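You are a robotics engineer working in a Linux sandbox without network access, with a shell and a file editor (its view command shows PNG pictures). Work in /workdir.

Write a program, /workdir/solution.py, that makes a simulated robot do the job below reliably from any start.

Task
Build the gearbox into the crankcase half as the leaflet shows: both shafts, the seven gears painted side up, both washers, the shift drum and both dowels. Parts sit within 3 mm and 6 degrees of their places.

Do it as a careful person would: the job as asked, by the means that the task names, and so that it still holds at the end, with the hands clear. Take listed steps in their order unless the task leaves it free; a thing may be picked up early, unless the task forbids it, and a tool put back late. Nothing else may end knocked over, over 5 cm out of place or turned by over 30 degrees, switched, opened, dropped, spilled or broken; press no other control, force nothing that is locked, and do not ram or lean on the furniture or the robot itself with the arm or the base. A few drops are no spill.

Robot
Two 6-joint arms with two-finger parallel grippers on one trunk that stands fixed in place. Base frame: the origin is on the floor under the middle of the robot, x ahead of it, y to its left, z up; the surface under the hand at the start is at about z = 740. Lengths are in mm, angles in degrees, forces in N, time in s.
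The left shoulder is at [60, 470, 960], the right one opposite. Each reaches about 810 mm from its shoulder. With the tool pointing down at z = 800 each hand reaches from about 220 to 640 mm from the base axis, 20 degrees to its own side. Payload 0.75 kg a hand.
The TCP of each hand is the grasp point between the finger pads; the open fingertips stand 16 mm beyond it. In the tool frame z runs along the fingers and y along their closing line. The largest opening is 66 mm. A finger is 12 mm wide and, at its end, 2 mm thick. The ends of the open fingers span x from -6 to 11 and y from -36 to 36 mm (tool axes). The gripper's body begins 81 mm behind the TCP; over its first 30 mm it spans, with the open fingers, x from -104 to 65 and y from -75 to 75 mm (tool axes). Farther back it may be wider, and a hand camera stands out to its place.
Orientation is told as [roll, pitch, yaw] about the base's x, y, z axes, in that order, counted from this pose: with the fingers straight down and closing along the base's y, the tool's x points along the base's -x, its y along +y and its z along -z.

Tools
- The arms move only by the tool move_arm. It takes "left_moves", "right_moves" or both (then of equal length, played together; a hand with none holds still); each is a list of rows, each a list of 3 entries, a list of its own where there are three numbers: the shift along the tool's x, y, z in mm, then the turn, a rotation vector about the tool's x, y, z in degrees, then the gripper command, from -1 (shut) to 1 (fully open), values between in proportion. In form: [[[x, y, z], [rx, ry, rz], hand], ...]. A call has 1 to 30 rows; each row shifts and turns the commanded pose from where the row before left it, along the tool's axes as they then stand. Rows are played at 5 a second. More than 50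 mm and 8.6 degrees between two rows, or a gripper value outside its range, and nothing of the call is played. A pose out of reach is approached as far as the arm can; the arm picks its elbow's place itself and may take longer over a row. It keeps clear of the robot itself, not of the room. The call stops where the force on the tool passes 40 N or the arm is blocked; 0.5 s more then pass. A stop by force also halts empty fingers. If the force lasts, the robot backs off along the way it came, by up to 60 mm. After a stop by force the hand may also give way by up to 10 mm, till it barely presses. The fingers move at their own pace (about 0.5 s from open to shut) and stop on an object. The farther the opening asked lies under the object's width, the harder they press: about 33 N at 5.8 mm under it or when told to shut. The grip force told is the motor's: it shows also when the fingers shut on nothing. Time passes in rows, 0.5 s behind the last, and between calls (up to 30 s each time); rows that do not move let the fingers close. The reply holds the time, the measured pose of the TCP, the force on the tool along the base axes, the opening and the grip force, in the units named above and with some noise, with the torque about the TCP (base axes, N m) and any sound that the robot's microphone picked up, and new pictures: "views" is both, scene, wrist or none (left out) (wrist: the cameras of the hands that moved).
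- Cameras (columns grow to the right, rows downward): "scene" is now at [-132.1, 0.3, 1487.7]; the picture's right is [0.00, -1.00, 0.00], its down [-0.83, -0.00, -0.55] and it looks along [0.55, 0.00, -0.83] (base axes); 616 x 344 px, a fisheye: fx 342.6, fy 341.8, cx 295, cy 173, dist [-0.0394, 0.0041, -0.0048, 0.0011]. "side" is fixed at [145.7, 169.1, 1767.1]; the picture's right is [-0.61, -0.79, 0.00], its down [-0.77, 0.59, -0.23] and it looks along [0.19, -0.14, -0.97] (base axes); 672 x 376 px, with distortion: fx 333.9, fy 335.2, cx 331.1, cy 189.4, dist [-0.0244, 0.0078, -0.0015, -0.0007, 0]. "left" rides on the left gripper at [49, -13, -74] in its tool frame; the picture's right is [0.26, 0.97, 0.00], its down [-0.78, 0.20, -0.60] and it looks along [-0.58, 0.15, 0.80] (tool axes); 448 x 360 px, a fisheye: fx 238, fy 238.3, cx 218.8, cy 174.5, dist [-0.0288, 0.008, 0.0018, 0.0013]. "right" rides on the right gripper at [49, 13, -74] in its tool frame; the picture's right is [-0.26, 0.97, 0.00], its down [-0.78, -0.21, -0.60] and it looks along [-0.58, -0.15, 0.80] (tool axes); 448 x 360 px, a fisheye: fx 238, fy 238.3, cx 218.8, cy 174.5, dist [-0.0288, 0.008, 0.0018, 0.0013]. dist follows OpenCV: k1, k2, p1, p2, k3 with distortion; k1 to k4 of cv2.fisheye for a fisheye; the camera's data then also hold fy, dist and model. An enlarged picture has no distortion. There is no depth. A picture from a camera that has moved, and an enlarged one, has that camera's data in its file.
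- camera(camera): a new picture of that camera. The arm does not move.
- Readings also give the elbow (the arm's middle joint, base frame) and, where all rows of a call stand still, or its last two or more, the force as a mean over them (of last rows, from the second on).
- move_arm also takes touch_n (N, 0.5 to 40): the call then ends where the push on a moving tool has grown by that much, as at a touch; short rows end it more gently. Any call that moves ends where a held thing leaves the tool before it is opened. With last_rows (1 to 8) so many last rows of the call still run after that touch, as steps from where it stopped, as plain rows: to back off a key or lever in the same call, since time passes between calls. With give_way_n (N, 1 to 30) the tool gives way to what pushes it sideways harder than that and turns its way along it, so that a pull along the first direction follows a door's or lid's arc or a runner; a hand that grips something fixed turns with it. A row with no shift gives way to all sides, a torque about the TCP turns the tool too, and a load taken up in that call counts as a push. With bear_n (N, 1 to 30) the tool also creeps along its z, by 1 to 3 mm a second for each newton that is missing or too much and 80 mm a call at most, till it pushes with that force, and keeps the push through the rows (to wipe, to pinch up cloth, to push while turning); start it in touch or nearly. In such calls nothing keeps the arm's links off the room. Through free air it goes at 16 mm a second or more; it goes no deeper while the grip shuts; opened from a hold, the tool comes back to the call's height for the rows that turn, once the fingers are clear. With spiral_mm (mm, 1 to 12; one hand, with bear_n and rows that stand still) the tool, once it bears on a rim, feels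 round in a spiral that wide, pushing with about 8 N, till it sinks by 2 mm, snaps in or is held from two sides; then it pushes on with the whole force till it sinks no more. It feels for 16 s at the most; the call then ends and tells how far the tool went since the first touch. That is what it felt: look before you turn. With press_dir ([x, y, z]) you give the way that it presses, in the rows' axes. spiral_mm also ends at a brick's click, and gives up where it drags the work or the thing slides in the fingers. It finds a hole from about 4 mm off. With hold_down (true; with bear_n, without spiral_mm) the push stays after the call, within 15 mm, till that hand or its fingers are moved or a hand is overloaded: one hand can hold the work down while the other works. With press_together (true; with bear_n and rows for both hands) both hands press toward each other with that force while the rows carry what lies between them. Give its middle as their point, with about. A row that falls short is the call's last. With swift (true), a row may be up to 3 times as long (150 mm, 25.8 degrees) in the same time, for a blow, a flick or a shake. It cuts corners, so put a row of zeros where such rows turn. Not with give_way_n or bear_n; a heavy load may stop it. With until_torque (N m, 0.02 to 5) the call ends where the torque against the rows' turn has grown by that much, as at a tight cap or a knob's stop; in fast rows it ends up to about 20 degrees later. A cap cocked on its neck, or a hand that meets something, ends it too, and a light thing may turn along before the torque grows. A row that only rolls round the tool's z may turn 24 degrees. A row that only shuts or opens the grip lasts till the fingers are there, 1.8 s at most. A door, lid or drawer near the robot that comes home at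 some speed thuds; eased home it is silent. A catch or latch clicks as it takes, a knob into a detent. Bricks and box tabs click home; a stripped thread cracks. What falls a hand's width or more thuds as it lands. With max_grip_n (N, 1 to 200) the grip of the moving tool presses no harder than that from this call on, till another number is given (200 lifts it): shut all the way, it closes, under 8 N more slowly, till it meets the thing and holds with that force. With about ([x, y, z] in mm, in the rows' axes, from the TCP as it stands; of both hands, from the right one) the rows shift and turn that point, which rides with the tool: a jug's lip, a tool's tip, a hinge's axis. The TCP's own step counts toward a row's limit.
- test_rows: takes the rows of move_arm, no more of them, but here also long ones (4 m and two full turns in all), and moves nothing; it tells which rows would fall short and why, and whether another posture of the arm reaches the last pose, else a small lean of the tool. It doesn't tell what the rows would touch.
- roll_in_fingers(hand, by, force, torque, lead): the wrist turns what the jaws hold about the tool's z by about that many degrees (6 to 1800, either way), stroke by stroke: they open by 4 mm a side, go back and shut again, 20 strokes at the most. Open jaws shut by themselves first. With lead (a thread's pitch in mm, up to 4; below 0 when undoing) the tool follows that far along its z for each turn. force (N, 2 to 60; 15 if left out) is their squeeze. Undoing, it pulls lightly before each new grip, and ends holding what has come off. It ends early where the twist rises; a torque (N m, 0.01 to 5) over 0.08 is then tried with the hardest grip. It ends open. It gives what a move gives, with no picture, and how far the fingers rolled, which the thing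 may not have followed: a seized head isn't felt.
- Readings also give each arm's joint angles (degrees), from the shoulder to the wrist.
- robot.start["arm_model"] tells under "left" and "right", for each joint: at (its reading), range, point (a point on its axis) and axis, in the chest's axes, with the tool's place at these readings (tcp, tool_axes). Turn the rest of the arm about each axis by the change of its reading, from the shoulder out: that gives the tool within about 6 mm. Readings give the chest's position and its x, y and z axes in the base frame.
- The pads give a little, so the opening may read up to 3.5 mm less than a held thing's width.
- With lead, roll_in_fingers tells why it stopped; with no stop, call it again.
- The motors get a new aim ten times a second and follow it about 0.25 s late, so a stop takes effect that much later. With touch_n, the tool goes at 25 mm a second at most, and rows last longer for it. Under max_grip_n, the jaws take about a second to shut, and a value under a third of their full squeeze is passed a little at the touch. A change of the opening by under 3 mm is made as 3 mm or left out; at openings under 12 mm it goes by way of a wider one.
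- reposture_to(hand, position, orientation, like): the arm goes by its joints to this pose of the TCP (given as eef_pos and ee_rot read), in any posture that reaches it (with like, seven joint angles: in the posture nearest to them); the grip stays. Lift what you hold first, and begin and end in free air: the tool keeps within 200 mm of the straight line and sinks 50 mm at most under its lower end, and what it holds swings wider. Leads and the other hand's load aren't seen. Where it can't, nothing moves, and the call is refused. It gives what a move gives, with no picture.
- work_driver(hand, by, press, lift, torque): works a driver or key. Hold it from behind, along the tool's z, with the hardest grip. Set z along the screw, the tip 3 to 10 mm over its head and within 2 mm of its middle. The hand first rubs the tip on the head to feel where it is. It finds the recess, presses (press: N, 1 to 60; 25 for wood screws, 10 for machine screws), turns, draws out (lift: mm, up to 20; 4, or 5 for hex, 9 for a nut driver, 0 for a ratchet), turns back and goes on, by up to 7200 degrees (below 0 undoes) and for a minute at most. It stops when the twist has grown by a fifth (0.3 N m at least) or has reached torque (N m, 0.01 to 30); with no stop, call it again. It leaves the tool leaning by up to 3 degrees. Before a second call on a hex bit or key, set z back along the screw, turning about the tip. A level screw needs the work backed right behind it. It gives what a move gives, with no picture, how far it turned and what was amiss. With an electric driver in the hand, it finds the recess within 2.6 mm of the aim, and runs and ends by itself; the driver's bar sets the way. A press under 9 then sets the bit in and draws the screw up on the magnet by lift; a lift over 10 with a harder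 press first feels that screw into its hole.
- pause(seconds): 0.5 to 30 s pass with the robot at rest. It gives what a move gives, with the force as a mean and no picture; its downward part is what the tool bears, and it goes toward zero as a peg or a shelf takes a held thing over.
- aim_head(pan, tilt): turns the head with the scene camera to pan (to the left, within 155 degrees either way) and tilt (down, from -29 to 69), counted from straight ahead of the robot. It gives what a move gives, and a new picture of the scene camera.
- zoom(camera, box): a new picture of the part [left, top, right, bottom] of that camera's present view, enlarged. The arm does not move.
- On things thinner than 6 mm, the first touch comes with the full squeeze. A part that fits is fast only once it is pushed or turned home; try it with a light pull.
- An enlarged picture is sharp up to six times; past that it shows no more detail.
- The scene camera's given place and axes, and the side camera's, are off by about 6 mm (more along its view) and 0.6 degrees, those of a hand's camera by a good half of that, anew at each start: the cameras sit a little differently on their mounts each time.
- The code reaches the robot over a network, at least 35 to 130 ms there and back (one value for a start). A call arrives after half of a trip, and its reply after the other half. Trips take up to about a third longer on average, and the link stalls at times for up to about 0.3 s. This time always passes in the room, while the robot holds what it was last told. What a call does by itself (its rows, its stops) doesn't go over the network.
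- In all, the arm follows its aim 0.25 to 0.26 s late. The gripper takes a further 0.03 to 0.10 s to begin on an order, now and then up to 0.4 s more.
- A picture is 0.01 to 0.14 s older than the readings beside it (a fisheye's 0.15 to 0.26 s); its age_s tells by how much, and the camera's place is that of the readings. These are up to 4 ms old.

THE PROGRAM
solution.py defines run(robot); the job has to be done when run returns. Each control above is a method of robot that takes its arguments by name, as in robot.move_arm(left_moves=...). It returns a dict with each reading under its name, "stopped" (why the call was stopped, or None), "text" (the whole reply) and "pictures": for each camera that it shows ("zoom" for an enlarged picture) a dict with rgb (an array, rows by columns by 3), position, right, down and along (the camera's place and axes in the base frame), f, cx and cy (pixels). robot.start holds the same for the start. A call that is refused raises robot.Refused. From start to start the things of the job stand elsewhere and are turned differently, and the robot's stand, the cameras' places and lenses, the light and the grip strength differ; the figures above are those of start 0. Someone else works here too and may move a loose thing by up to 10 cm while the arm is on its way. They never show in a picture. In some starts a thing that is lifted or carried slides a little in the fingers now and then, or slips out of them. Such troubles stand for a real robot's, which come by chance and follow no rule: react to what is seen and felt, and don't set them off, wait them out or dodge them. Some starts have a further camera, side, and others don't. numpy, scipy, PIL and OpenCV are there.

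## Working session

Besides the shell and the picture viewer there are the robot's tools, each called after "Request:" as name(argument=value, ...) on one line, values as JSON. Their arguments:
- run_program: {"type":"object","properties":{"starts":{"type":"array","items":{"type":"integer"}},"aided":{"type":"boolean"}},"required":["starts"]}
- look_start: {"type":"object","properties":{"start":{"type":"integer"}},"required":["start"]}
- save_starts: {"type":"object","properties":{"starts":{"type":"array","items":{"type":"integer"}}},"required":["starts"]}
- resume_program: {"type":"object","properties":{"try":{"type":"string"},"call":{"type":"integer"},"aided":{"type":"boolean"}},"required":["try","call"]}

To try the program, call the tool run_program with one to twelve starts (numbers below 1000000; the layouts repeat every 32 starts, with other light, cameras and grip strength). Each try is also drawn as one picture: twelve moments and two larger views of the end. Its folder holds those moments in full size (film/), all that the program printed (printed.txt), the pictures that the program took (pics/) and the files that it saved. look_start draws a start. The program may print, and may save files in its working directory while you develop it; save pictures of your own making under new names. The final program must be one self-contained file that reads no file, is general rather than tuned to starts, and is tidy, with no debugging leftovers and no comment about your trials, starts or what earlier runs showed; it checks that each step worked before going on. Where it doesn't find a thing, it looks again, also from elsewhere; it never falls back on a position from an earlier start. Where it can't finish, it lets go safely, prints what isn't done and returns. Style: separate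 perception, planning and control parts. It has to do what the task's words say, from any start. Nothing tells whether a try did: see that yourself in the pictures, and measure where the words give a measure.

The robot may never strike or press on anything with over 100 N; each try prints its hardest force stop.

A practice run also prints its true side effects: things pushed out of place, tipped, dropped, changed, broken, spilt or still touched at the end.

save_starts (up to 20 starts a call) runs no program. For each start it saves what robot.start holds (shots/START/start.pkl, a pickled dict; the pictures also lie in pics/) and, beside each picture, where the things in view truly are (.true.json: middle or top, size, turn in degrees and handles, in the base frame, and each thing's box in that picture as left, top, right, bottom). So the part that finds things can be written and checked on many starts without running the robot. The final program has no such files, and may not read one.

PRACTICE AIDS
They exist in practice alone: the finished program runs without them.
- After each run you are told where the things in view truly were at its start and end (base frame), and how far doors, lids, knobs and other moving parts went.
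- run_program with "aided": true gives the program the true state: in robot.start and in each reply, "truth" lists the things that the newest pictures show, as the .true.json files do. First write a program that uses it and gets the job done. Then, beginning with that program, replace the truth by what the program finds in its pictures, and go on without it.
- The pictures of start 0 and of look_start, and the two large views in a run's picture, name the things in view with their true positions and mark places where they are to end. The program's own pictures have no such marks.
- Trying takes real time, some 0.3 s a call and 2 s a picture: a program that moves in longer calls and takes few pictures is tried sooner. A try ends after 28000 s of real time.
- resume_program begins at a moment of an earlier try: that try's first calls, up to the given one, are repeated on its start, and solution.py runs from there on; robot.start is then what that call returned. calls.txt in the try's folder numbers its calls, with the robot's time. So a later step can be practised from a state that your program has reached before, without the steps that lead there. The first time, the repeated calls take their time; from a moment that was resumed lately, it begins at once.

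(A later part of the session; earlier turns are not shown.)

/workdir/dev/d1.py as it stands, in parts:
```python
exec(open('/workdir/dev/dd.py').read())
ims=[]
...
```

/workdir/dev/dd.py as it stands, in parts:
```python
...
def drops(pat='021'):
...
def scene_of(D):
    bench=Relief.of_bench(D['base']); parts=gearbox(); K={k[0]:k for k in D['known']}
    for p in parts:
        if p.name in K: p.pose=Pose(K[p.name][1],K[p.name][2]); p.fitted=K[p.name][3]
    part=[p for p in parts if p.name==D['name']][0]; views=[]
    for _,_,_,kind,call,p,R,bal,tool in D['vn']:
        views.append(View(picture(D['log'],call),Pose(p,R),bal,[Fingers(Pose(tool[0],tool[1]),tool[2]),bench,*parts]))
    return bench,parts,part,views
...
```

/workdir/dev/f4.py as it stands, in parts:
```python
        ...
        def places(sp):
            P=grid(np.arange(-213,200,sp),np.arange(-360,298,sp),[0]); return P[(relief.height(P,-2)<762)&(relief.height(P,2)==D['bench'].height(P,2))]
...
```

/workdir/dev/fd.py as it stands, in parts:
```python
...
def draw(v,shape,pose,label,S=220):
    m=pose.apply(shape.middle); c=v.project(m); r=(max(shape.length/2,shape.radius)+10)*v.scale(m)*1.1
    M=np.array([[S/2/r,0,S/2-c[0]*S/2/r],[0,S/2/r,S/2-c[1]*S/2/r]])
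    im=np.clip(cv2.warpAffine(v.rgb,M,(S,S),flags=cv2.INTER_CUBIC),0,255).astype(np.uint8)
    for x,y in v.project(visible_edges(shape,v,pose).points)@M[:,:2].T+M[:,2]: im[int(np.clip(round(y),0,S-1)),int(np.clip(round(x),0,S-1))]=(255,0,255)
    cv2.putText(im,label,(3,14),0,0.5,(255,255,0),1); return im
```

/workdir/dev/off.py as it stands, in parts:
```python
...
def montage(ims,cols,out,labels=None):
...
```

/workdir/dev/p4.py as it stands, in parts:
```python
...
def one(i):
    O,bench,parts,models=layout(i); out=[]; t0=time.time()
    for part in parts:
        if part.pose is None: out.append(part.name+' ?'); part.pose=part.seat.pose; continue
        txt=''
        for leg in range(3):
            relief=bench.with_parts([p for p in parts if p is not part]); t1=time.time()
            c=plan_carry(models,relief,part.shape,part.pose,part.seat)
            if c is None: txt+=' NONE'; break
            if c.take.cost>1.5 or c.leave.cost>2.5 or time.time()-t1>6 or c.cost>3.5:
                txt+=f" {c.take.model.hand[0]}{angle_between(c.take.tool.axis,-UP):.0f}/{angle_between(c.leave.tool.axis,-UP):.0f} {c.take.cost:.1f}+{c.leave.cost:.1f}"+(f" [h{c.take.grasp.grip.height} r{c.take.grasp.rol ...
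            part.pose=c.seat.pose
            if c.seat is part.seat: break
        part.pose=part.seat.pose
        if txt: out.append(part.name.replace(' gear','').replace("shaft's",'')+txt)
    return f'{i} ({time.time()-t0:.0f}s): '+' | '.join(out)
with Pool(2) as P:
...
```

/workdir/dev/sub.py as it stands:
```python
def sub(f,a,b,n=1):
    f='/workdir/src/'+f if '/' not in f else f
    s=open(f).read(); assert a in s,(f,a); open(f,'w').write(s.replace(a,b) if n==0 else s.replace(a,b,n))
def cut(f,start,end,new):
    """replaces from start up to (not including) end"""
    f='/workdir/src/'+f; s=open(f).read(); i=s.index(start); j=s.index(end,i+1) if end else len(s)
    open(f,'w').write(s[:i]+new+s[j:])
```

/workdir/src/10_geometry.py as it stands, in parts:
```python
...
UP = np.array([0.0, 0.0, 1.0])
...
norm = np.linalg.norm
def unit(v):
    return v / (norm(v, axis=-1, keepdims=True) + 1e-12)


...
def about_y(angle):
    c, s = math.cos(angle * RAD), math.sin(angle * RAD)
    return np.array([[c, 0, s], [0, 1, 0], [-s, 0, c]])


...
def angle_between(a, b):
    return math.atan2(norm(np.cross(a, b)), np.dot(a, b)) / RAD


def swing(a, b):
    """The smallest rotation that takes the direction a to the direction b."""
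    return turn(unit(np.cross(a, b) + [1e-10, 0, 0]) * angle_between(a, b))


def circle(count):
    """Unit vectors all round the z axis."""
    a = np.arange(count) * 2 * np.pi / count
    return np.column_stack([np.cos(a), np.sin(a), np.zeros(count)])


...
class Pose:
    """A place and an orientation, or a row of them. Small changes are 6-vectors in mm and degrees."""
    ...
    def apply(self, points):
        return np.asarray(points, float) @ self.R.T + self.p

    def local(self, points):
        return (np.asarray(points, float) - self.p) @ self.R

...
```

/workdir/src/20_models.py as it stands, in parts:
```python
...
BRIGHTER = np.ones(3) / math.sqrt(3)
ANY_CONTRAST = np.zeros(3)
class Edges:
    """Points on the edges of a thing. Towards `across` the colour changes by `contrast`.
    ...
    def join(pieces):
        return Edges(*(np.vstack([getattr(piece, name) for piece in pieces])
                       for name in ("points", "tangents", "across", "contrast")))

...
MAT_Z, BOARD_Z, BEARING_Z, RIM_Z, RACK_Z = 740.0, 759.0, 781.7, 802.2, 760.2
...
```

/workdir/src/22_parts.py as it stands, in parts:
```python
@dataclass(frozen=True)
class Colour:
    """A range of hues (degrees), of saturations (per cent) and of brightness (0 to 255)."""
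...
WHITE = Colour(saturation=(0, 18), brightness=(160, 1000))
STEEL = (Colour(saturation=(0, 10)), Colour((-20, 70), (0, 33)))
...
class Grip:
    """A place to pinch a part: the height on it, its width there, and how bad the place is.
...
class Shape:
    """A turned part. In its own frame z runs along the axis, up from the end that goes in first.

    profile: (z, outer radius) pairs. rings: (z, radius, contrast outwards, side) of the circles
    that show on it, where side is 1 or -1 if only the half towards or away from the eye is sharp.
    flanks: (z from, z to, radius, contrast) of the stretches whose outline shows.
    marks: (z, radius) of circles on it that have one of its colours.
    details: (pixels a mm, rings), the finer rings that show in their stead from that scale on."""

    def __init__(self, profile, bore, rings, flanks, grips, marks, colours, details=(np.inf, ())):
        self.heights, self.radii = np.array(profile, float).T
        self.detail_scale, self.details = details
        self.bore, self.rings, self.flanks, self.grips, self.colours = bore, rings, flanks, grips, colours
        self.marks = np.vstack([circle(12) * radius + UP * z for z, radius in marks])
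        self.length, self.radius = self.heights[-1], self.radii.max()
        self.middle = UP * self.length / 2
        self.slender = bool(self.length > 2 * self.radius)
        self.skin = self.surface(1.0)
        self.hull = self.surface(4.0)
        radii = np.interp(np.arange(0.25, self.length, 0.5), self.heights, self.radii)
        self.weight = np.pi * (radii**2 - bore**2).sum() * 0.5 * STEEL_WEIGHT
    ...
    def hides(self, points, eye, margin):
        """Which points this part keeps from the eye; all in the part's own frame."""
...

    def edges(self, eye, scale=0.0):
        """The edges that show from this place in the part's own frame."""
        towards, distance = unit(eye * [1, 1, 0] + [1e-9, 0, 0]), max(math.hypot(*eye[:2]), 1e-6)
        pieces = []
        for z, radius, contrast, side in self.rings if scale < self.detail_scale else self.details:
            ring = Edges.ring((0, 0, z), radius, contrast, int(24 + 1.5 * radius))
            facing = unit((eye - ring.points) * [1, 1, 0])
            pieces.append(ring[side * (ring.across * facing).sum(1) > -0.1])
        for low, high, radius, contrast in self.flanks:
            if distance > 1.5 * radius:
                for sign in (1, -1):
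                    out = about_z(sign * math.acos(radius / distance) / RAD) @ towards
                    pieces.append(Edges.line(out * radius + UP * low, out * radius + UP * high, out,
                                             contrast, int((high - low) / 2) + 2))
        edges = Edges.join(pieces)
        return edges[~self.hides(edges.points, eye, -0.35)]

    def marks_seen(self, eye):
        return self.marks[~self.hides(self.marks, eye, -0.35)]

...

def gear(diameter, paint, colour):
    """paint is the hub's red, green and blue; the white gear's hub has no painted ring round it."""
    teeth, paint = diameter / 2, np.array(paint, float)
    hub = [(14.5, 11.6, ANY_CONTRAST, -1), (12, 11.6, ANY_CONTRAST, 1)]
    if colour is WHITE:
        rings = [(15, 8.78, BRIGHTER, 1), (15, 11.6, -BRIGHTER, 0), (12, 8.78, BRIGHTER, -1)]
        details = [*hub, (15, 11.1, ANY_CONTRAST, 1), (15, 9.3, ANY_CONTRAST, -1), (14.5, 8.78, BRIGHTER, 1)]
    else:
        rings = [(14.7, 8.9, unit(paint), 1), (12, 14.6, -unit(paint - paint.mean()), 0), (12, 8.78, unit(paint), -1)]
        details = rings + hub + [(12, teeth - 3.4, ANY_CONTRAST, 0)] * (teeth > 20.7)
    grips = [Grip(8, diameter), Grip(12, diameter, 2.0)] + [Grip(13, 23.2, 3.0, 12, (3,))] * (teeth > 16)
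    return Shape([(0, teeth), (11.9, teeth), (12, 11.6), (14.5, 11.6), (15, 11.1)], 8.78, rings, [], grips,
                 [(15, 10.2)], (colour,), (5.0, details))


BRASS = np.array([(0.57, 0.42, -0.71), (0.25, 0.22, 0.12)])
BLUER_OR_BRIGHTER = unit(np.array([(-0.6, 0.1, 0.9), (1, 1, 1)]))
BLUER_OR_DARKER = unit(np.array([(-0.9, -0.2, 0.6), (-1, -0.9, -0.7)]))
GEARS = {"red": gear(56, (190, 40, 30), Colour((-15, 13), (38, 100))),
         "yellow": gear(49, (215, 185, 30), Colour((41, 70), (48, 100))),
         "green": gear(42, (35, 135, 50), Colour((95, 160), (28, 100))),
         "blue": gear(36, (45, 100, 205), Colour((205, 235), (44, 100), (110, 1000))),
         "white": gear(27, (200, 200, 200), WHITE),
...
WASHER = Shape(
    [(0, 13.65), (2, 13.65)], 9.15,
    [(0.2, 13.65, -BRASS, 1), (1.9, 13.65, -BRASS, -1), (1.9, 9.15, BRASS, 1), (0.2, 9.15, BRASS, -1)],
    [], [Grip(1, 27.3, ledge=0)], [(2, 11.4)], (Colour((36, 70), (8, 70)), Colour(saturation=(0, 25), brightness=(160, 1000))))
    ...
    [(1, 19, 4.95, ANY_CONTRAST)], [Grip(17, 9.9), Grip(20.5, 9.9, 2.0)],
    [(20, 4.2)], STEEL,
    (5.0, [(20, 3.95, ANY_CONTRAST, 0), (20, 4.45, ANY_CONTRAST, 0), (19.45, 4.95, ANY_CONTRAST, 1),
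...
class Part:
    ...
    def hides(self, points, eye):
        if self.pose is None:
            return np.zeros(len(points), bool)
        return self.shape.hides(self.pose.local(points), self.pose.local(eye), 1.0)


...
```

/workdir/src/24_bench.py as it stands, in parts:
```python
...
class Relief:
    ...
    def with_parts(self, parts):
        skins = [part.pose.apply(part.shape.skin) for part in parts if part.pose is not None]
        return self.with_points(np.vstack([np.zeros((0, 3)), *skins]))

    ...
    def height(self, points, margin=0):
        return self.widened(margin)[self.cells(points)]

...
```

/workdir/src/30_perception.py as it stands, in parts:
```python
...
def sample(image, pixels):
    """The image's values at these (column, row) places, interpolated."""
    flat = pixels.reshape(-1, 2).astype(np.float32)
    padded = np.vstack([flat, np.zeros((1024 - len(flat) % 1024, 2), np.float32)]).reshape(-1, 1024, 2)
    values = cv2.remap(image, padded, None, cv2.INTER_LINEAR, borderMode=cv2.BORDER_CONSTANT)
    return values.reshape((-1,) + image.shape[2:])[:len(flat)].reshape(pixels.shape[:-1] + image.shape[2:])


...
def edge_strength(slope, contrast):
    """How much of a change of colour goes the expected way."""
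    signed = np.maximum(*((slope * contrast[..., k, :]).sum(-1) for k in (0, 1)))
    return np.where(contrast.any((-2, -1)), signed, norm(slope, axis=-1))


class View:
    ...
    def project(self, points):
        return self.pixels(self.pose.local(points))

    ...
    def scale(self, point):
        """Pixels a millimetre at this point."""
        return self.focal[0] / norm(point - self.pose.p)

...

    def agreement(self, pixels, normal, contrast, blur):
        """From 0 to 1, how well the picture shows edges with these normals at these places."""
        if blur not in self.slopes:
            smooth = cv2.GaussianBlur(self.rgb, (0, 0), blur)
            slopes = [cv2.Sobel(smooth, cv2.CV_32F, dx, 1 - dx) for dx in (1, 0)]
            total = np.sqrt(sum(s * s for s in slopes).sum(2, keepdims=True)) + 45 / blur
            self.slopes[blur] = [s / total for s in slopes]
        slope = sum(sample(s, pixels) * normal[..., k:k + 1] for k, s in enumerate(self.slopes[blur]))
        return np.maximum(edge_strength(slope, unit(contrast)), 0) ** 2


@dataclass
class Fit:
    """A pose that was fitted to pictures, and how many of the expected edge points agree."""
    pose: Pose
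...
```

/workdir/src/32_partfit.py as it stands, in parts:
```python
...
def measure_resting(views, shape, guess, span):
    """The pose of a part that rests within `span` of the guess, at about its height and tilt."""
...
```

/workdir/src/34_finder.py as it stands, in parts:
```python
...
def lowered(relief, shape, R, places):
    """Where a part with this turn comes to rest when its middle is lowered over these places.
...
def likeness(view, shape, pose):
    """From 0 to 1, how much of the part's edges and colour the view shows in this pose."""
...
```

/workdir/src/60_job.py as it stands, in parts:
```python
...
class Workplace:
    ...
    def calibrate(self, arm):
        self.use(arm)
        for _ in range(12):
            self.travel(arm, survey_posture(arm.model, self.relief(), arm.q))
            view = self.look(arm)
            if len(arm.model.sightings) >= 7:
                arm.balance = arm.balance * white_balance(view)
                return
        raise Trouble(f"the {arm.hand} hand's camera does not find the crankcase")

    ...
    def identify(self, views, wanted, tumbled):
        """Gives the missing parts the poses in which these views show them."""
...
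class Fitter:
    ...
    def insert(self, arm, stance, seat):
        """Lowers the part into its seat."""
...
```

View /workdir/view/d1.png

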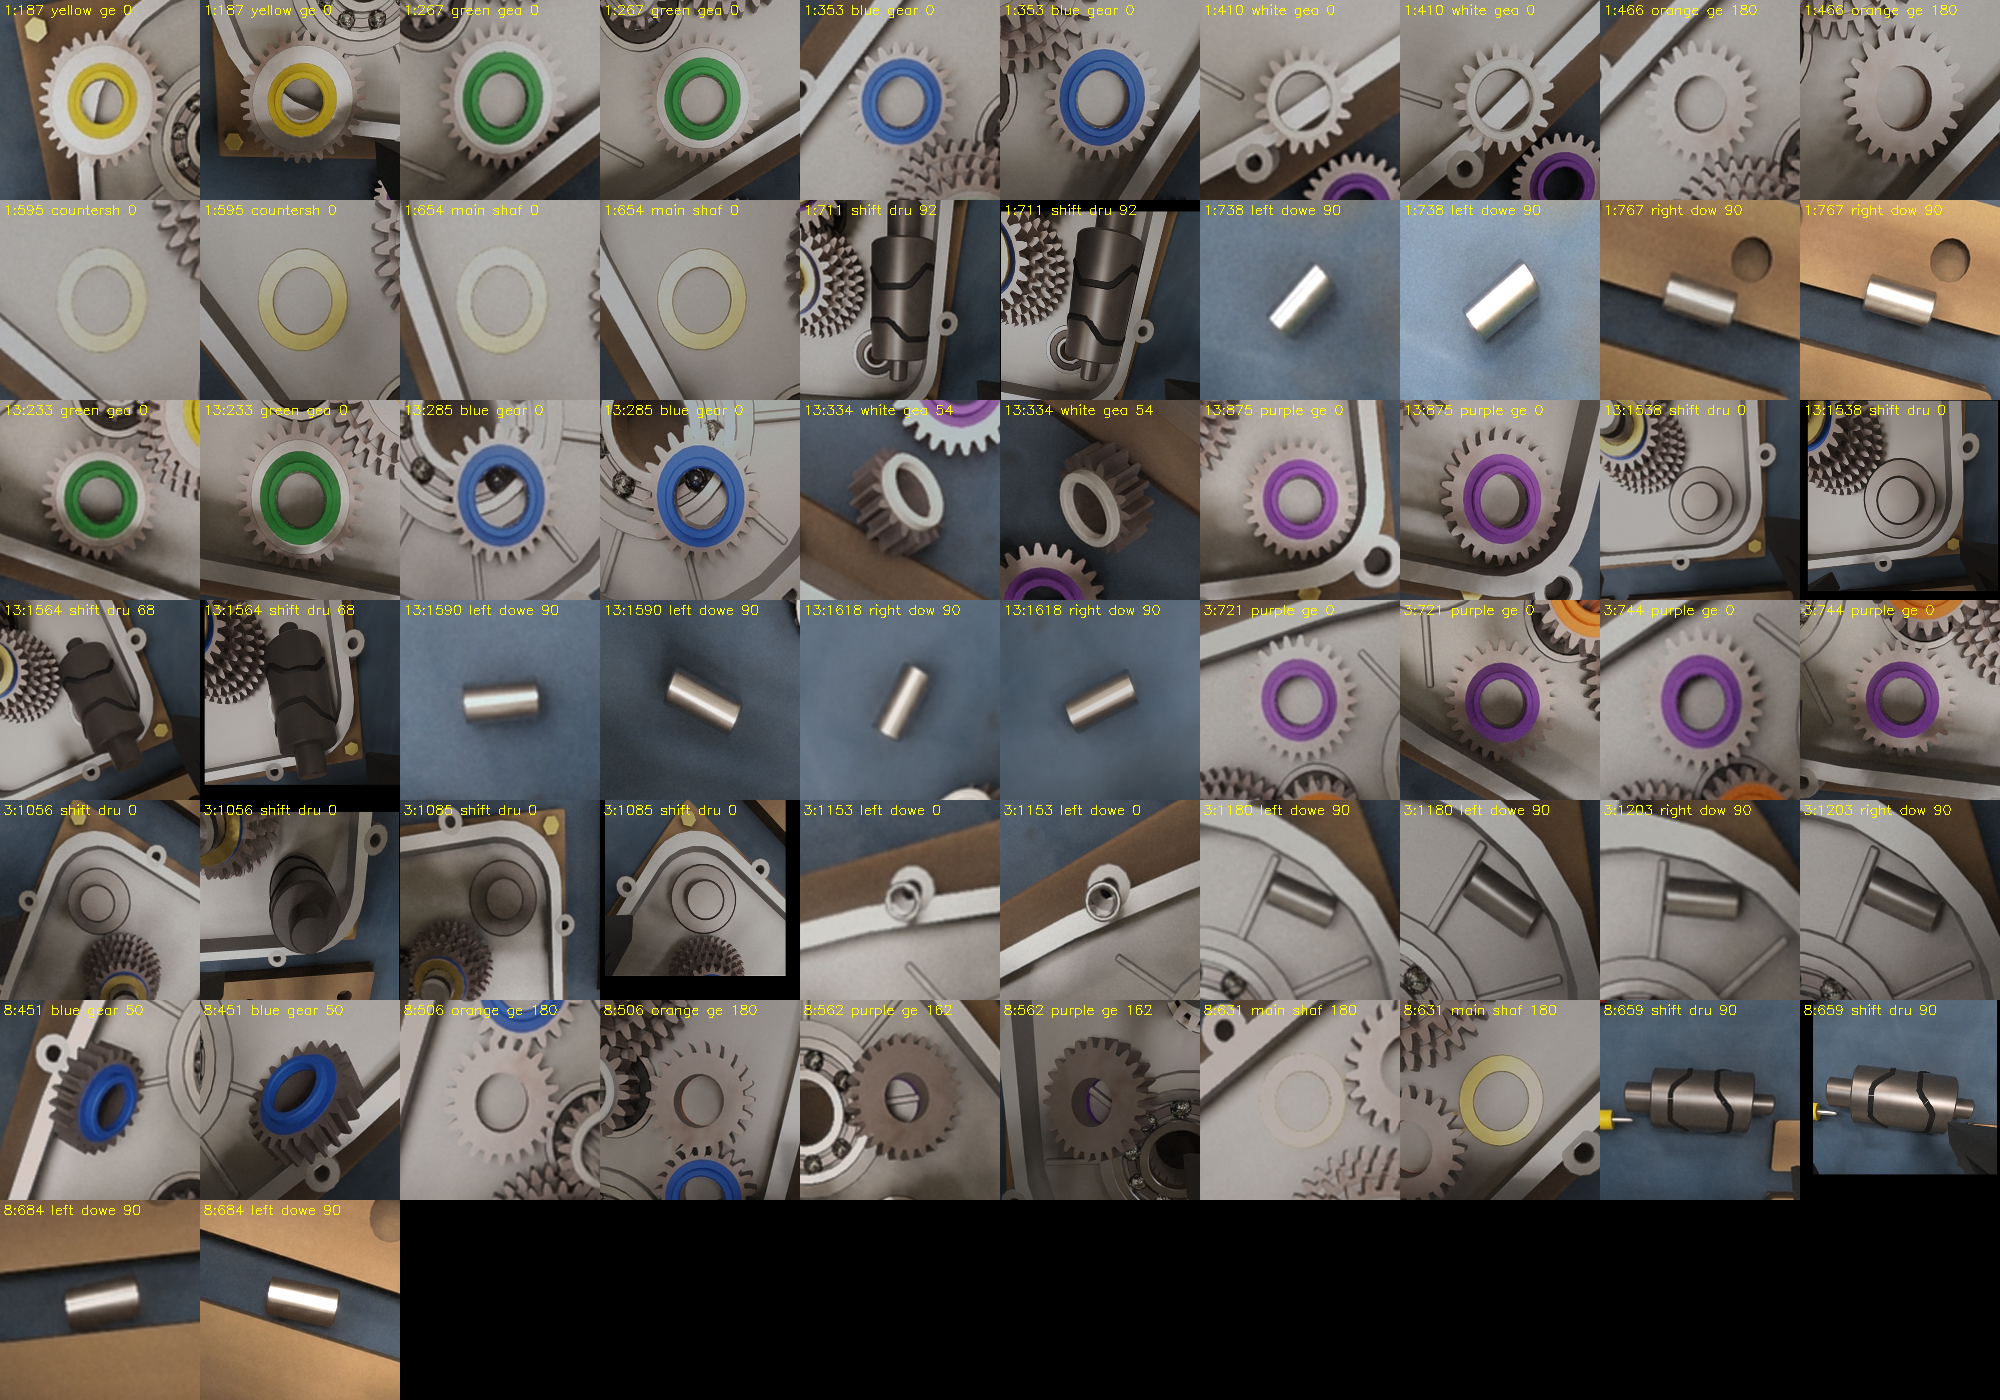

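```bash
cd /workdir && cp -r src src_old4 && cat > dev/d2.py <<'EOF'
exec(open('/workdir/dev/dd.py').read())
from multiprocessing import Pool
ALL=[D for D in drops(os.environ.get('RUNS','021')) if D['t'] is not None and D['mid'][2]>700 and (D['run'],D['call']) not in [('3',1203),('13',1618)]]
pat=sys.argv[1] if len(sys.argv)>1 else '.'
def odd(D): return D['t']['tilt']>3 and not ('washer' in D['name'] and D['t']['tilt']>177) or D['mid'][2]>757
ALL=[D for D in ALL if re.search(pat,f"{D['run']}:{D['call']} {D['name']} t{D['t']['tilt']}") and odd(D)]
def one(k):
    global trace
    D=ALL[k]; bench,parts,part,views=scene_of(D); out=f"{D['run']}:{D['call']} {D['name'][:12]:12} t{D['t']['tilt']} {D['mid'].round()}"; ims=[]
    for v in views[:2]:
        seen=[]
        def trace(*a):
            if 'sighting' in a[0]: seen.append(a[1:])
        t0=time.time(); wanted=lambda p:(norm(p[:,:2]-D['last'][:2],axis=1)<125)&(bench.height(p,-2)<RIM_Z+1)
        identify([v],bench,parts,part.shape,wanted,True)
        mid=lambda s:s[1]+s[2]*part.shape.length/2
        good=[s for s in seen if norm(mid(s)-D['mid'])<7]; bad=[s for s in seen if norm(mid(s)-D['mid'])>=7]
        out+=' | '
        if good: s=good[0]; out+=f"{s[0]:.2f} e{norm(mid(s)-D['mid']):.1f} t{angle_between(s[2],UP):.0f}"
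        else: out+='MISS'
        if bad: s=bad[0]; out+=f" (F{s[0]:.2f} {mid(s).round()} t{angle_between(s[2],UP):.0f})"
        out+=f" {time.time()-t0:.0f}s"
        if seen: s=seen[0]; ims.append(draw(v,part.shape,Pose(s[1],swing(UP,s[2])),f"{D['run']}:{D['call']} {s[0]}",200))
    return out,ims
with Pool(2) as P:
    I=[]
    for o,ims in P.imap(one,range(len(ALL))): print(re.sub(r'\[\s*','[',re.sub(r'\.?\s+',' ',o)),flush=True); I+=ims
if I: montage(I,8,'d2.png')
EOF
OMP_NUM_THREADS=1 python3 dev/d2.py
```

```text
1:158 red gear t0 [0 -39 793.] | MISS 0s | MISS 0s
1:187 yellow gear t0 [-53 90 810.] | 0.80 e0.8 t0 0s | 0.69 e0.7 t3 0s
1:210 yellow gear t0 [0 -38 808.] | MISS 0s | MISS 0s
1:267 green gear t0 [-44 -1 788.] | MISS 1s | MISS 1s
1:353 blue gear t0 [-45 -20 788.] | 0.33 e1.1 t0 0s | 0.45 e3.8 t11 0s
1:410 white gear t0 [-66 17 810.] | 0.59 e1.9 t8 2s | 0.65 e1.3 t5 4s
1:441 white gear t0 [0 0 808.] | MISS 3s | MISS (F0.33 [-63 30 817.] t39) 2s
1:466 orange gear t180 [-46 -19 787.] | MISS 0s | MISS 0s
1:595 countershaft t0 [-15 -89 781.] | 0.36 e1.0 t0 (F0.31 [-62 -112 809.] t36) 2s | MISS (F0.34 [-81 -92 806.] t43) 3s
1:654 main shaft's t0 [-16 -92 781.] | 0.37 e1.1 t0 (F0.33 [-62 -111 808.] t36) 3s | 0.41 e1.1 t0 1s
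1:686 main shaft's t2 [1 2 831.] | MISS (F0.38 [-47 -20 789.] t29) 4s | MISS 3s
1:711 shift drum t92 [52 -44 798.] | 0.49 e3.5 t86 2s | 0.75 e2.7 t94 2s
1:738 left dowel t90 [-166 82 745.] | 0.39 e2.0 t97 (F0.33 [-163 79 751.] t16) 5s | 0.48 e1.7 t89 (F0.39 [-82 44 778.] t24) 5s
1:767 right dowel t90 [-61 -195 755.] | 0.36 e2.7 t76 (F0.41 [-81 -85 770.] t13) 9s | 0.43 e2.6 t86 (F0.39 [-54 -200 755.] t89) 3s
13:205 yellow gear t0 [0 -39 808.] | MISS 0s | MISS 0s
13:233 green gear t0 [-42 -7 788.] | MISS 0s | 0.32 e0.5 t0 0s
13:260 green gear t0 [0 -39 823.] | MISS 0s | MISS 0s
13:285 blue gear t0 [7 89 793.] | 0.60 e0.9 t0 0s | 0.43 e0.9 t0 0s
13:310 blue gear t0 [0 -39 838.] | MISS 0s | MISS 0s
13:334 white gear t54 [-102 -9 755.] | MISS 2s | MISS (F0.71 [-110 -4 755.] t44) 1s
13:875 purple gear t0 [-42 -86 788.] | MISS 0s | 0.46 e0.7 t0 (F0.37 [-41 -86 796.] t25) 0s
13:1538 shift drum t0 [38 -78 813.] | MISS 2s | MISS 2s
13:1564 shift drum t68 [46 -78 808.] | 0.42 e5.5 t91 3s | 0.39 e3.8 t90 3s
13:1590 left dowel t90 [-133 20 745.] | 0.39 e3.1 t86 (F0.37 [-77 -37 813.] t20) 8s | 0.35 e1.7 t87 (F0.38 [-102 -21 751.] t14) 8s
3:171 red gear t0 [0 -39 793.] | MISS 0s | MISS 0s
3:199 yellow gear t0 [0 -39 808.] | MISS 0s | MISS 0s
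3:315 blue gear t0 [0 -39 838.] | MISS 0s | MISS 0s
3:721 purple gear t0 [-42 7 788.] | 0.37 e0.5 t0 0s | 0.33 e0.7 t0 0s
3:744 purple gear t0 [-39 5 788.] | 0.34 e0.7 t0 0s | 0.43 e1.0 t0 0s
3:868 countershaft t2 [0 -39 846.] | MISS 3s | MISS (F0.39 [-65 -105 807.] t40) 3s
3:1056 shift drum t0 [38 -78 813.] | MISS 3s | MISS 3s
3:1085 shift drum t0 [38 -78 813.] | MISS (F0.33 [39 -78 827.] t0) 3s | MISS (F0.73 [37 -78 822.] t1) 3s
3:1153 left dowel t0 [-71 37 812.] | 0.50 e2.5 t16 11s | MISS (F0.42 [-80 -76 769.] t0) 12s
3:1180 left dowel t90 [-24 111 785.] | MISS (F0.48 [-77 129 769.] t0) 9s | MISS (F0.43 [-74 129 769.] t0) 8s
8:186 red gear t0 [0 0 808.] | MISS 0s | MISS 0s
8:451 blue gear t50 [-51 31 798.] | MISS 0s | 0.76 e1.5 t49 0s
8:481 white gear t0 [0 0 808.] | MISS 2s | MISS 3s
8:506 orange gear t180 [-36 -1 787.] | MISS 0s | MISS 0s
8:562 purple gear t162 [34 43 790.] | MISS 0s | MISS 0s
8:631 main shaft's t180 [-48 -32 781.] | 0.45 e1.1 t0 (F0.33 [-68 -105 808.] t34) 2s | MISS (F0.34 [-68 -105 808.] t34) 2s
8:659 shift drum t90 [-102 -306 758.] | 0.55 e0.8 t92 2s | 0.61 e0.9 t90 2s
8:684 left dowel t90 [-50 -201 745.] | MISS (F0.59 [-66 96 811.] t2) 10s | MISS 0s
```

```bash
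cd /workdir && cat > dev/d3.py <<'EOF'
exec(open('/workdir/dev/dd.py').read())
ims=[]
for D in drops():
    if D['t'] is None or D['mid'][2]<700 or not re.search(sys.argv[1],f"{D['run']}:{D['call']} {D['name']} t{D['t']['tilt']}"): continue
    bench,parts,part,views=scene_of(D); sh=part.shape; relief=bench.with_parts(parts)
    R=np.eye(3) if D['t']['tilt']<90 or sh is WASHER else about_y(180)
    pose=Pose(D['mid']-R@sh.middle,R)
    for v in views:
        fit=measure_resting([v],sh,pose,2); pose2=fit.pose
        eye=pose2.local(v.pose.p); hsv=sample(v.hsv,v.project(pose2.apply(sh.marks)))
        print(D['run'],D['call'],D['name'],'low',lowered(relief,sh,R,D['mid'][None])[0][0,2].round(1),pose2.p,'m',fit.matched,fit.expected,'like %.2f'%likeness(v,sh,pose2),'hsv',np.median(hsv,0),'scale %.1f'%v.scale(pose.p))
        ims.append(draw(v,sh,pose2,f"{D['run']}:{D['call']}",300))
montage(ims,6,'d3.png')
EOF
OMP_NUM_THREADS=1 python3 dev/d3.py "1:267|1:353|13:875|1:595"
```

```text
1 267 green gear low 781.0 [-43.31  -1.84 780.17] m 49 84 like 0.19 hsv [124.78   0.44 182.18] scale 1.5
1 267 green gear low 781.0 [-44.58  -1.52 780.03] m 41 82 like 0.13 hsv [123.81   0.49 150.8 ] scale 1.4
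1 267 green gear low 781.0 [-44.46  -1.39 779.49] m 48 82 like 0.06 hsv [125.54   0.53 151.25] scale 3.2
1 353 blue gear low 781.0 [-44.33 -20.49 780.05] m 48 84 like 0.25 hsv [217.12   0.52 189.87] scale 1.5
1 353 blue gear low 781.0 [-44.51 -20.27 780.1 ] m 48 84 like 0.44 hsv [217.06   0.57 181.39] scale 1.5
1 353 blue gear low 781.0 [-45.3  -20.23 779.36] m 55 82 like 0.34 hsv [218.31   0.6  173.09] scale 3.1
1 595 countershaft's washer low 781.0 [-14.74 -88.73 780.09] m 38 81 like 0.35 hsv [ 63.38   0.07 230.31] scale 1.5
1 595 countershaft's washer low 781.0 [-14.67 -88.7  780.12] m 45 83 like 0.36 hsv [ 55.35   0.08 230.45] scale 1.5
1 595 countershaft's washer low 781.0 [-14.2  -88.55 779.59] m 83 85 like 0.45 hsv [ 49.51   0.3  214.79] scale 3.2
13 875 purple gear low 781.0 [-41.93 -85.26 780.5 ] m 6 6 like 0.00 hsv [0. 0. 0.] scale 1.4
13 875 purple gear low 781.0 [-42.56 -85.81 780.21] m 51 84 like 0.42 hsv [286.26   0.47 198.2 ] scale 1.5
13 875 purple gear low 781.0 [-42.14 -86.07 779.47] m 52 85 like 0.40 hsv [288.43   0.5  176.93] scale 3.2
```

View /workdir/view/d3.png

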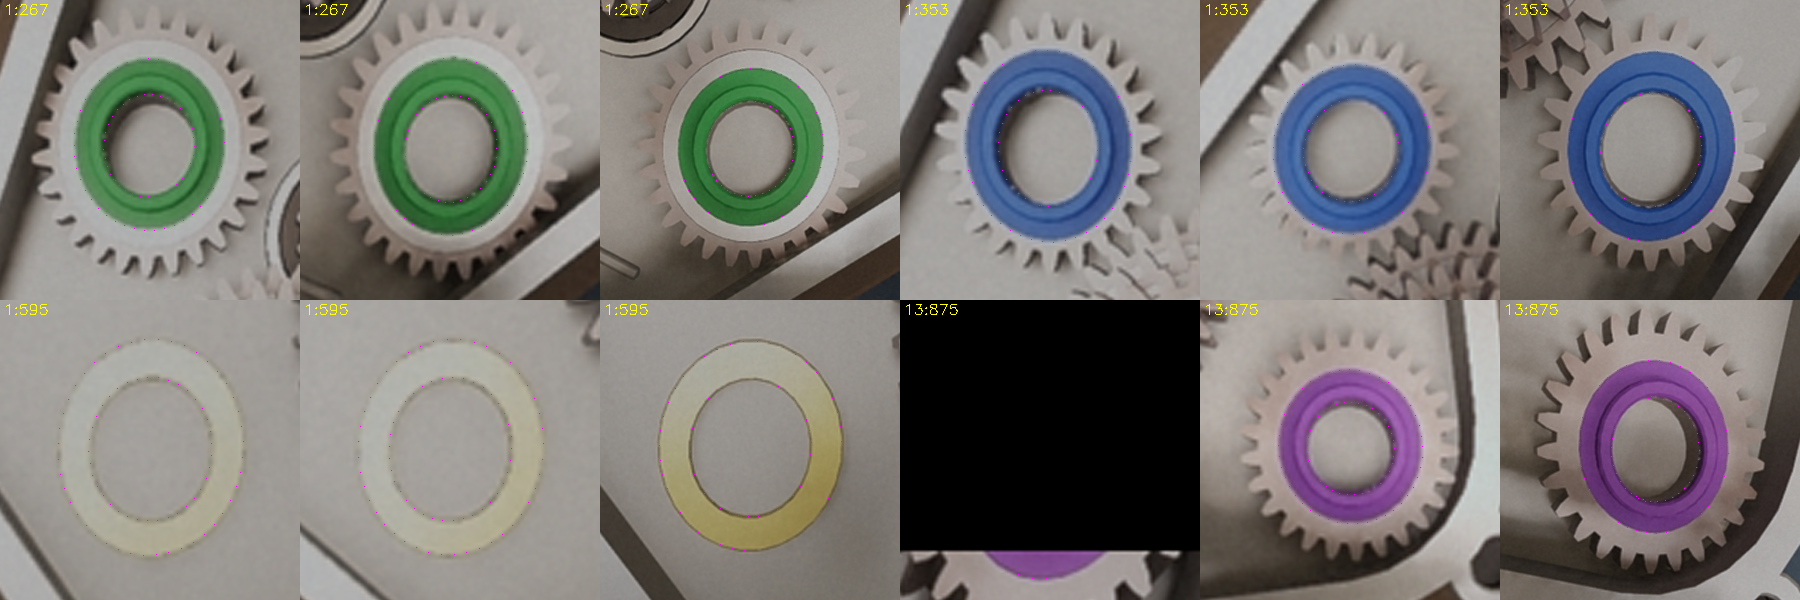

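```bash
cd /workdir && cat dev/f8.py; cat dev/h13.py; (time OMP_NUM_THREADS=1 python3 dev/f8.py) 2>&1 | tail -30
```

```text
exec(open('/workdir/dev/fd.py').read())
from multiprocessing import Pool
def one(d):
    D=data(d); parts=gearbox(); bench=D['bench']; t0=time.time(); out=[]
    low=lambda places: bench.height(places,-2)<RACK_Z+2
    def ident(views,tag):
        for v in views: v.blockers=v.blockers+parts
        for shape in (MAIN_SHAFT, COUNTERSHAFT, *GEARS.values(), DRUM, WASHER, DOWEL):
            ps=[p for p in parts if p.pose is None and p.shape is shape]
            if ps:
                for p,pose in zip(ps,identify(views,bench,parts,shape,low,False)): p.pose=pose; p.tag=tag
    ident(D['tiles'],'t')
    for k,v in enumerate(D['hands'][1::2]): ident([v],f'h{k}')
    for p in parts:
        key={'gear':p.name.replace(' gear',' marked gear'),'washer':'thrust washer','dowel':'case dowel'}.get(p.name.split()[-1],p.name)
        if p.pose is None: out.append(f'{p.name} MISSING'); continue
        e=min([norm(t['b']-p.middle) for t in D['truth'] if t['name']==key],default=-1)
        if e>3 or e<0 or p.tag!='t': out.append(f'{p.name} {p.tag} {e:.1f}')
    return f"{d[-7:]} {time.time()-t0:.0f}s "+' | '.join(out)
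with Pool(2) as P:
    for l in P.imap(one,RUNS): print(l,flush=True)
exec(open('/workdir/dev/fd.py').read())
def redo(run,i,slide=0):
    log,notes=load(run); n=[n for n in notes if n[0]==i and n[1]=='fit'][0]; k=n[7]; cam=Pose(n[3],n[4]); tool=Pose(*k['tool']); guess=Pose(*k['guess']).raised(slide)
    shape=[p for p in gearbox() if p.name==n[2]][0].shape; bl=[Fingers(tool,k['width'])]
    view=View(picture(log,i-1),cam,k['balance'],bl); close=View(picture(log,i),cam,k['balance'],bl); t0=time.time()
    sunk = [guess.raised(-depth) for depth in ((0, 16, 32) if shape.length > 50 else (0,))]
    starts = [start for pose in sunk for start in slid_poses(view, shape, tool, pose, 9, range(-36, 37, 12))]
    r = measure_held(view, shape, tool, guess, starts); rough=r.pose
    starts = [start for pose in (guess, rough) for start in slid_poses(close, shape, tool, pose, 2.5)]
    fit = f1 = measure_held(close, shape, tool, guess, starts)
    if fit.share < 0.7:
        slid = [guess.shifted(tool.R @ shift) for shift in grid([-5, 0, 5], [0], [-5, 0, 5])]
        slid += [guess.raised(-depth) for depth in range(10, 41, 5) if shape.length > 50]
        starts = [start for pose in slid for start in slid_poses(close, shape, tool, pose, 2.5, range(-24, 25, 12))]
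        fit = measure_held(close, shape, tool, guess, [fit.pose, *starts])
    print(run,i,n[2],'rough',r.matched,r.expected,rough.p-guess.p,'first',f1.matched,f1.expected,f1.pose.p-guess.p,'final',fit.matched,fit.expected,fit.pose.p-guess.p,'old',n[5]-guess.p,round(time.time()-t0))
    return [draw(close,shape,fit.pose,str(i),450),draw(view,shape,rough,'plain',450)]
if __name__=='__main__':
    ims=sum((redo(*[a.split(':')[0]]+[int(x) for x in a.split(':')[1:]]) for a in sys.argv[1:]),[]); montage(ims,4,'h13.png')
_start2 31s 
_start3 28s right dowel h1 0.7
_start4 35s right dowel h4 1.0
start10 29s right dowel h2 0.8
start11 28s 
start12 28s 
start13 30s 
start14 36s 
start16 36s 
start17 32s shift drum t 4.8 | right dowel h2 0.3
start25 34s 
start26 33s 

real	3m16.162s
user	6m15.289s
sys	0m2.659s
```

```bash
cd /workdir && python3 - <<'EOF'
import sys; sys.path.insert(0,'dev')
from sub import *
cut('30_perception.py','    def agreement(self','@dataclass\nclass Fit','''    def agreement(self, pixels, normal, contrast, blur):
        """From 0 to 1, how well the picture shows edges with these normals at these places."""
        if blur not in self.slopes:
            smooth = cv2.GaussianBlur(self.rgb, (0, 0), blur)
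            self.slopes[blur] = [cv2.Sobel(smooth, cv2.CV_32F, dx, 1 - dx) for dx in (1, 0)]
        right, down = (sample(slope, pixels) for slope in self.slopes[blur])
        x, y = normal.T.astype(np.float32)[..., None]
        across, along = right * x + down * y, down * x - right * y
        strength = np.maximum(edge_strength(across, unit(contrast).astype(np.float32)), 0)
        askew = norm(along, axis=-1) * np.sqrt(strength / (norm(across, axis=-1) + 1e-3))
        return (strength / (np.hypot(strength, askew) + 45 / blur)) ** 2


''')
sub('22_parts.py','''    details: (pixels a mm, rings), the finer rings that show in their stead from that scale on."""

    def __init__(self, profile, bore, rings, flanks, grips, marks, colours, details=(np.inf, ())):
''','''    details: (pixels a mm, rings), the finer rings that show in their stead from that scale on.
    back: the same part as it looks from below, if that is different."""

    def __init__(self, profile, bore, rings, flanks, grips, marks, colours, details=(np.inf, ()), teeth=None, back=None):
        self.teeth, self.back = teeth, back
''')
sub('22_parts.py','''    def edges(self, eye, scale=0.0):
        """The edges that show from this place in the part's own frame."""
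''','''    def side(self, eye):
        """The part as it looks from this place in its own frame."""
        return self.back if self.back and eye[2] < self.length / 2 else self

    def edges(self, eye, scale=0.0):
        """The edges that show from this place in the part's own frame."""
        if self.side(eye) is not self:
            return self.back.edges(eye, scale)
''')
sub('22_parts.py','''    def marks_seen(self, eye):''','''    def features(self, eye, scale=0.0):
        """The edges, and points on the teeth: these tell that it is a gear, but not just where it is."""
        return Edges.join([self.edges(eye, scale), self.teeth[~self.hides(self.teeth.points, eye, -0.35)]][:1 + bool(self.teeth)]) if self.teeth else self.edges(eye, scale)

    def marks_seen(self, eye):''')
cut('22_parts.py','def gear(diameter','BRASS = ','''def gear(diameter, paint, colour):
    """paint is the hub's red, green and blue; the white gear's hub has no painted ring round it."""
    tips, paint = diameter / 2, np.array(paint, float)
    profile = [(0, tips), (11.9, tips), (12, 11.6), (14.5, 11.6), (15, 11.1)]
    hub = [(14.5, 11.6, ANY_CONTRAST, -1), (12, 11.6, ANY_CONTRAST, 1)]
    if colour is WHITE:
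        rings = [(15, 8.78, BRIGHTER, 1), (15, 11.6, -BRIGHTER, 0), (12, 8.78, BRIGHTER, -1)]
        details = [*hub, (15, 11.1, ANY_CONTRAST, 1), (15, 9.3, ANY_CONTRAST, -1), (14.5, 8.78, BRIGHTER, 1)]
    else:
        tinge = unit(paint - paint.mean())
        rings = [(14.7, 8.9, (unit(paint), tinge), 1), (12, 14.6, -tinge, 0), (12, 8.78, (unit(paint), tinge), -1)]
        details = rings + hub + [(12, tips - 3.4, ANY_CONTRAST, 0)] * (tips > 20.7)
    grips = [Grip(8, diameter), Grip(12, diameter, 2.0)] + [Grip(13, 23.2, 3.0, 12, (3,))] * (tips > 16)
    out = circle(int(diameter))
    teeth = Edges.join([Edges(out * radius + UP * z, tangents, np.cross(UP, out), ANY_CONTRAST)
                        for z, radius, tangents in [(0, tips - 1.5, out), (11.9, tips - 1.5, out), (6, tips, out * 0 + UP)]])
    back = Shape(profile, 8.78, [(0, 8.78, ANY_CONTRAST, 0), (14.5, 8.78, ANY_CONTRAST, -1)], [], grips,
                 [(0, 9.8), (0, tips - 3.7), (6, tips)], STEEL, teeth=teeth)
    return Shape(profile, 8.78, rings, [], grips, [(15, 10.2)], (colour,), (5.0, details), teeth, back)


''')
sub('22_parts.py','''        return Edges.join([self.edges(eye, scale), self.teeth[~self.hides(self.teeth.points, eye, -0.35)]][:1 + bool(self.teeth)]) if self.teeth else self.edges(eye, scale)
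''','''        edges = self.edges(eye, scale)
        if self.teeth:
            facing = np.abs((self.teeth.across * unit(eye - self.teeth.points)).sum(1)) < 0.75
            long_enough = np.abs((self.teeth.tangents * unit(eye - self.teeth.points)).sum(1)) < 0.87
            edges = Edges.join([edges, self.teeth[facing & long_enough & ~self.hides(self.teeth.points, eye, -0.35)]])
        return edges
''')
sub('22_parts.py',"[(20, 4.2)], STEEL,","[(20, 4.2), (16, 4.95), (10, 4.95), (4, 4.95)], STEEL,")
EOF
grep -n "marks\|\.colours\|halo" src/3*.py src/[456]*.py
```

```text
src/34_finder.py:48:    eye, tint = middle.local(view.pose.p), view.tint(shape.colours)
src/34_finder.py:53:    scores = share(shape.marks_seen(eye))
src/34_finder.py:62:    return origins, (scores - 0.7 * share(shape.halo(edges, eye))) * agreement.mean(1)
src/34_finder.py:67:    height = (shape.marks @ turns[0][2]).mean() - (shape.hull @ turns[0][2]).min()
src/34_finder.py:72:    window = int(2.4 * norm(shape.marks[:, :2], axis=1).max() * view.scale(spots.mean(0))) + 1
src/34_finder.py:73:    filled = sample(cv2.blur(view.tint(shape.colours), (window, window)), view.project(spots))
src/34_finder.py:119:        tints = sample(view.tint(shape.colours), view.project(points[view.sees(points)]))
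src/34_finder.py:131:    colour = share(shape.marks_seen(eye)) - 0.7 * share(shape.halo(outline, eye))
```

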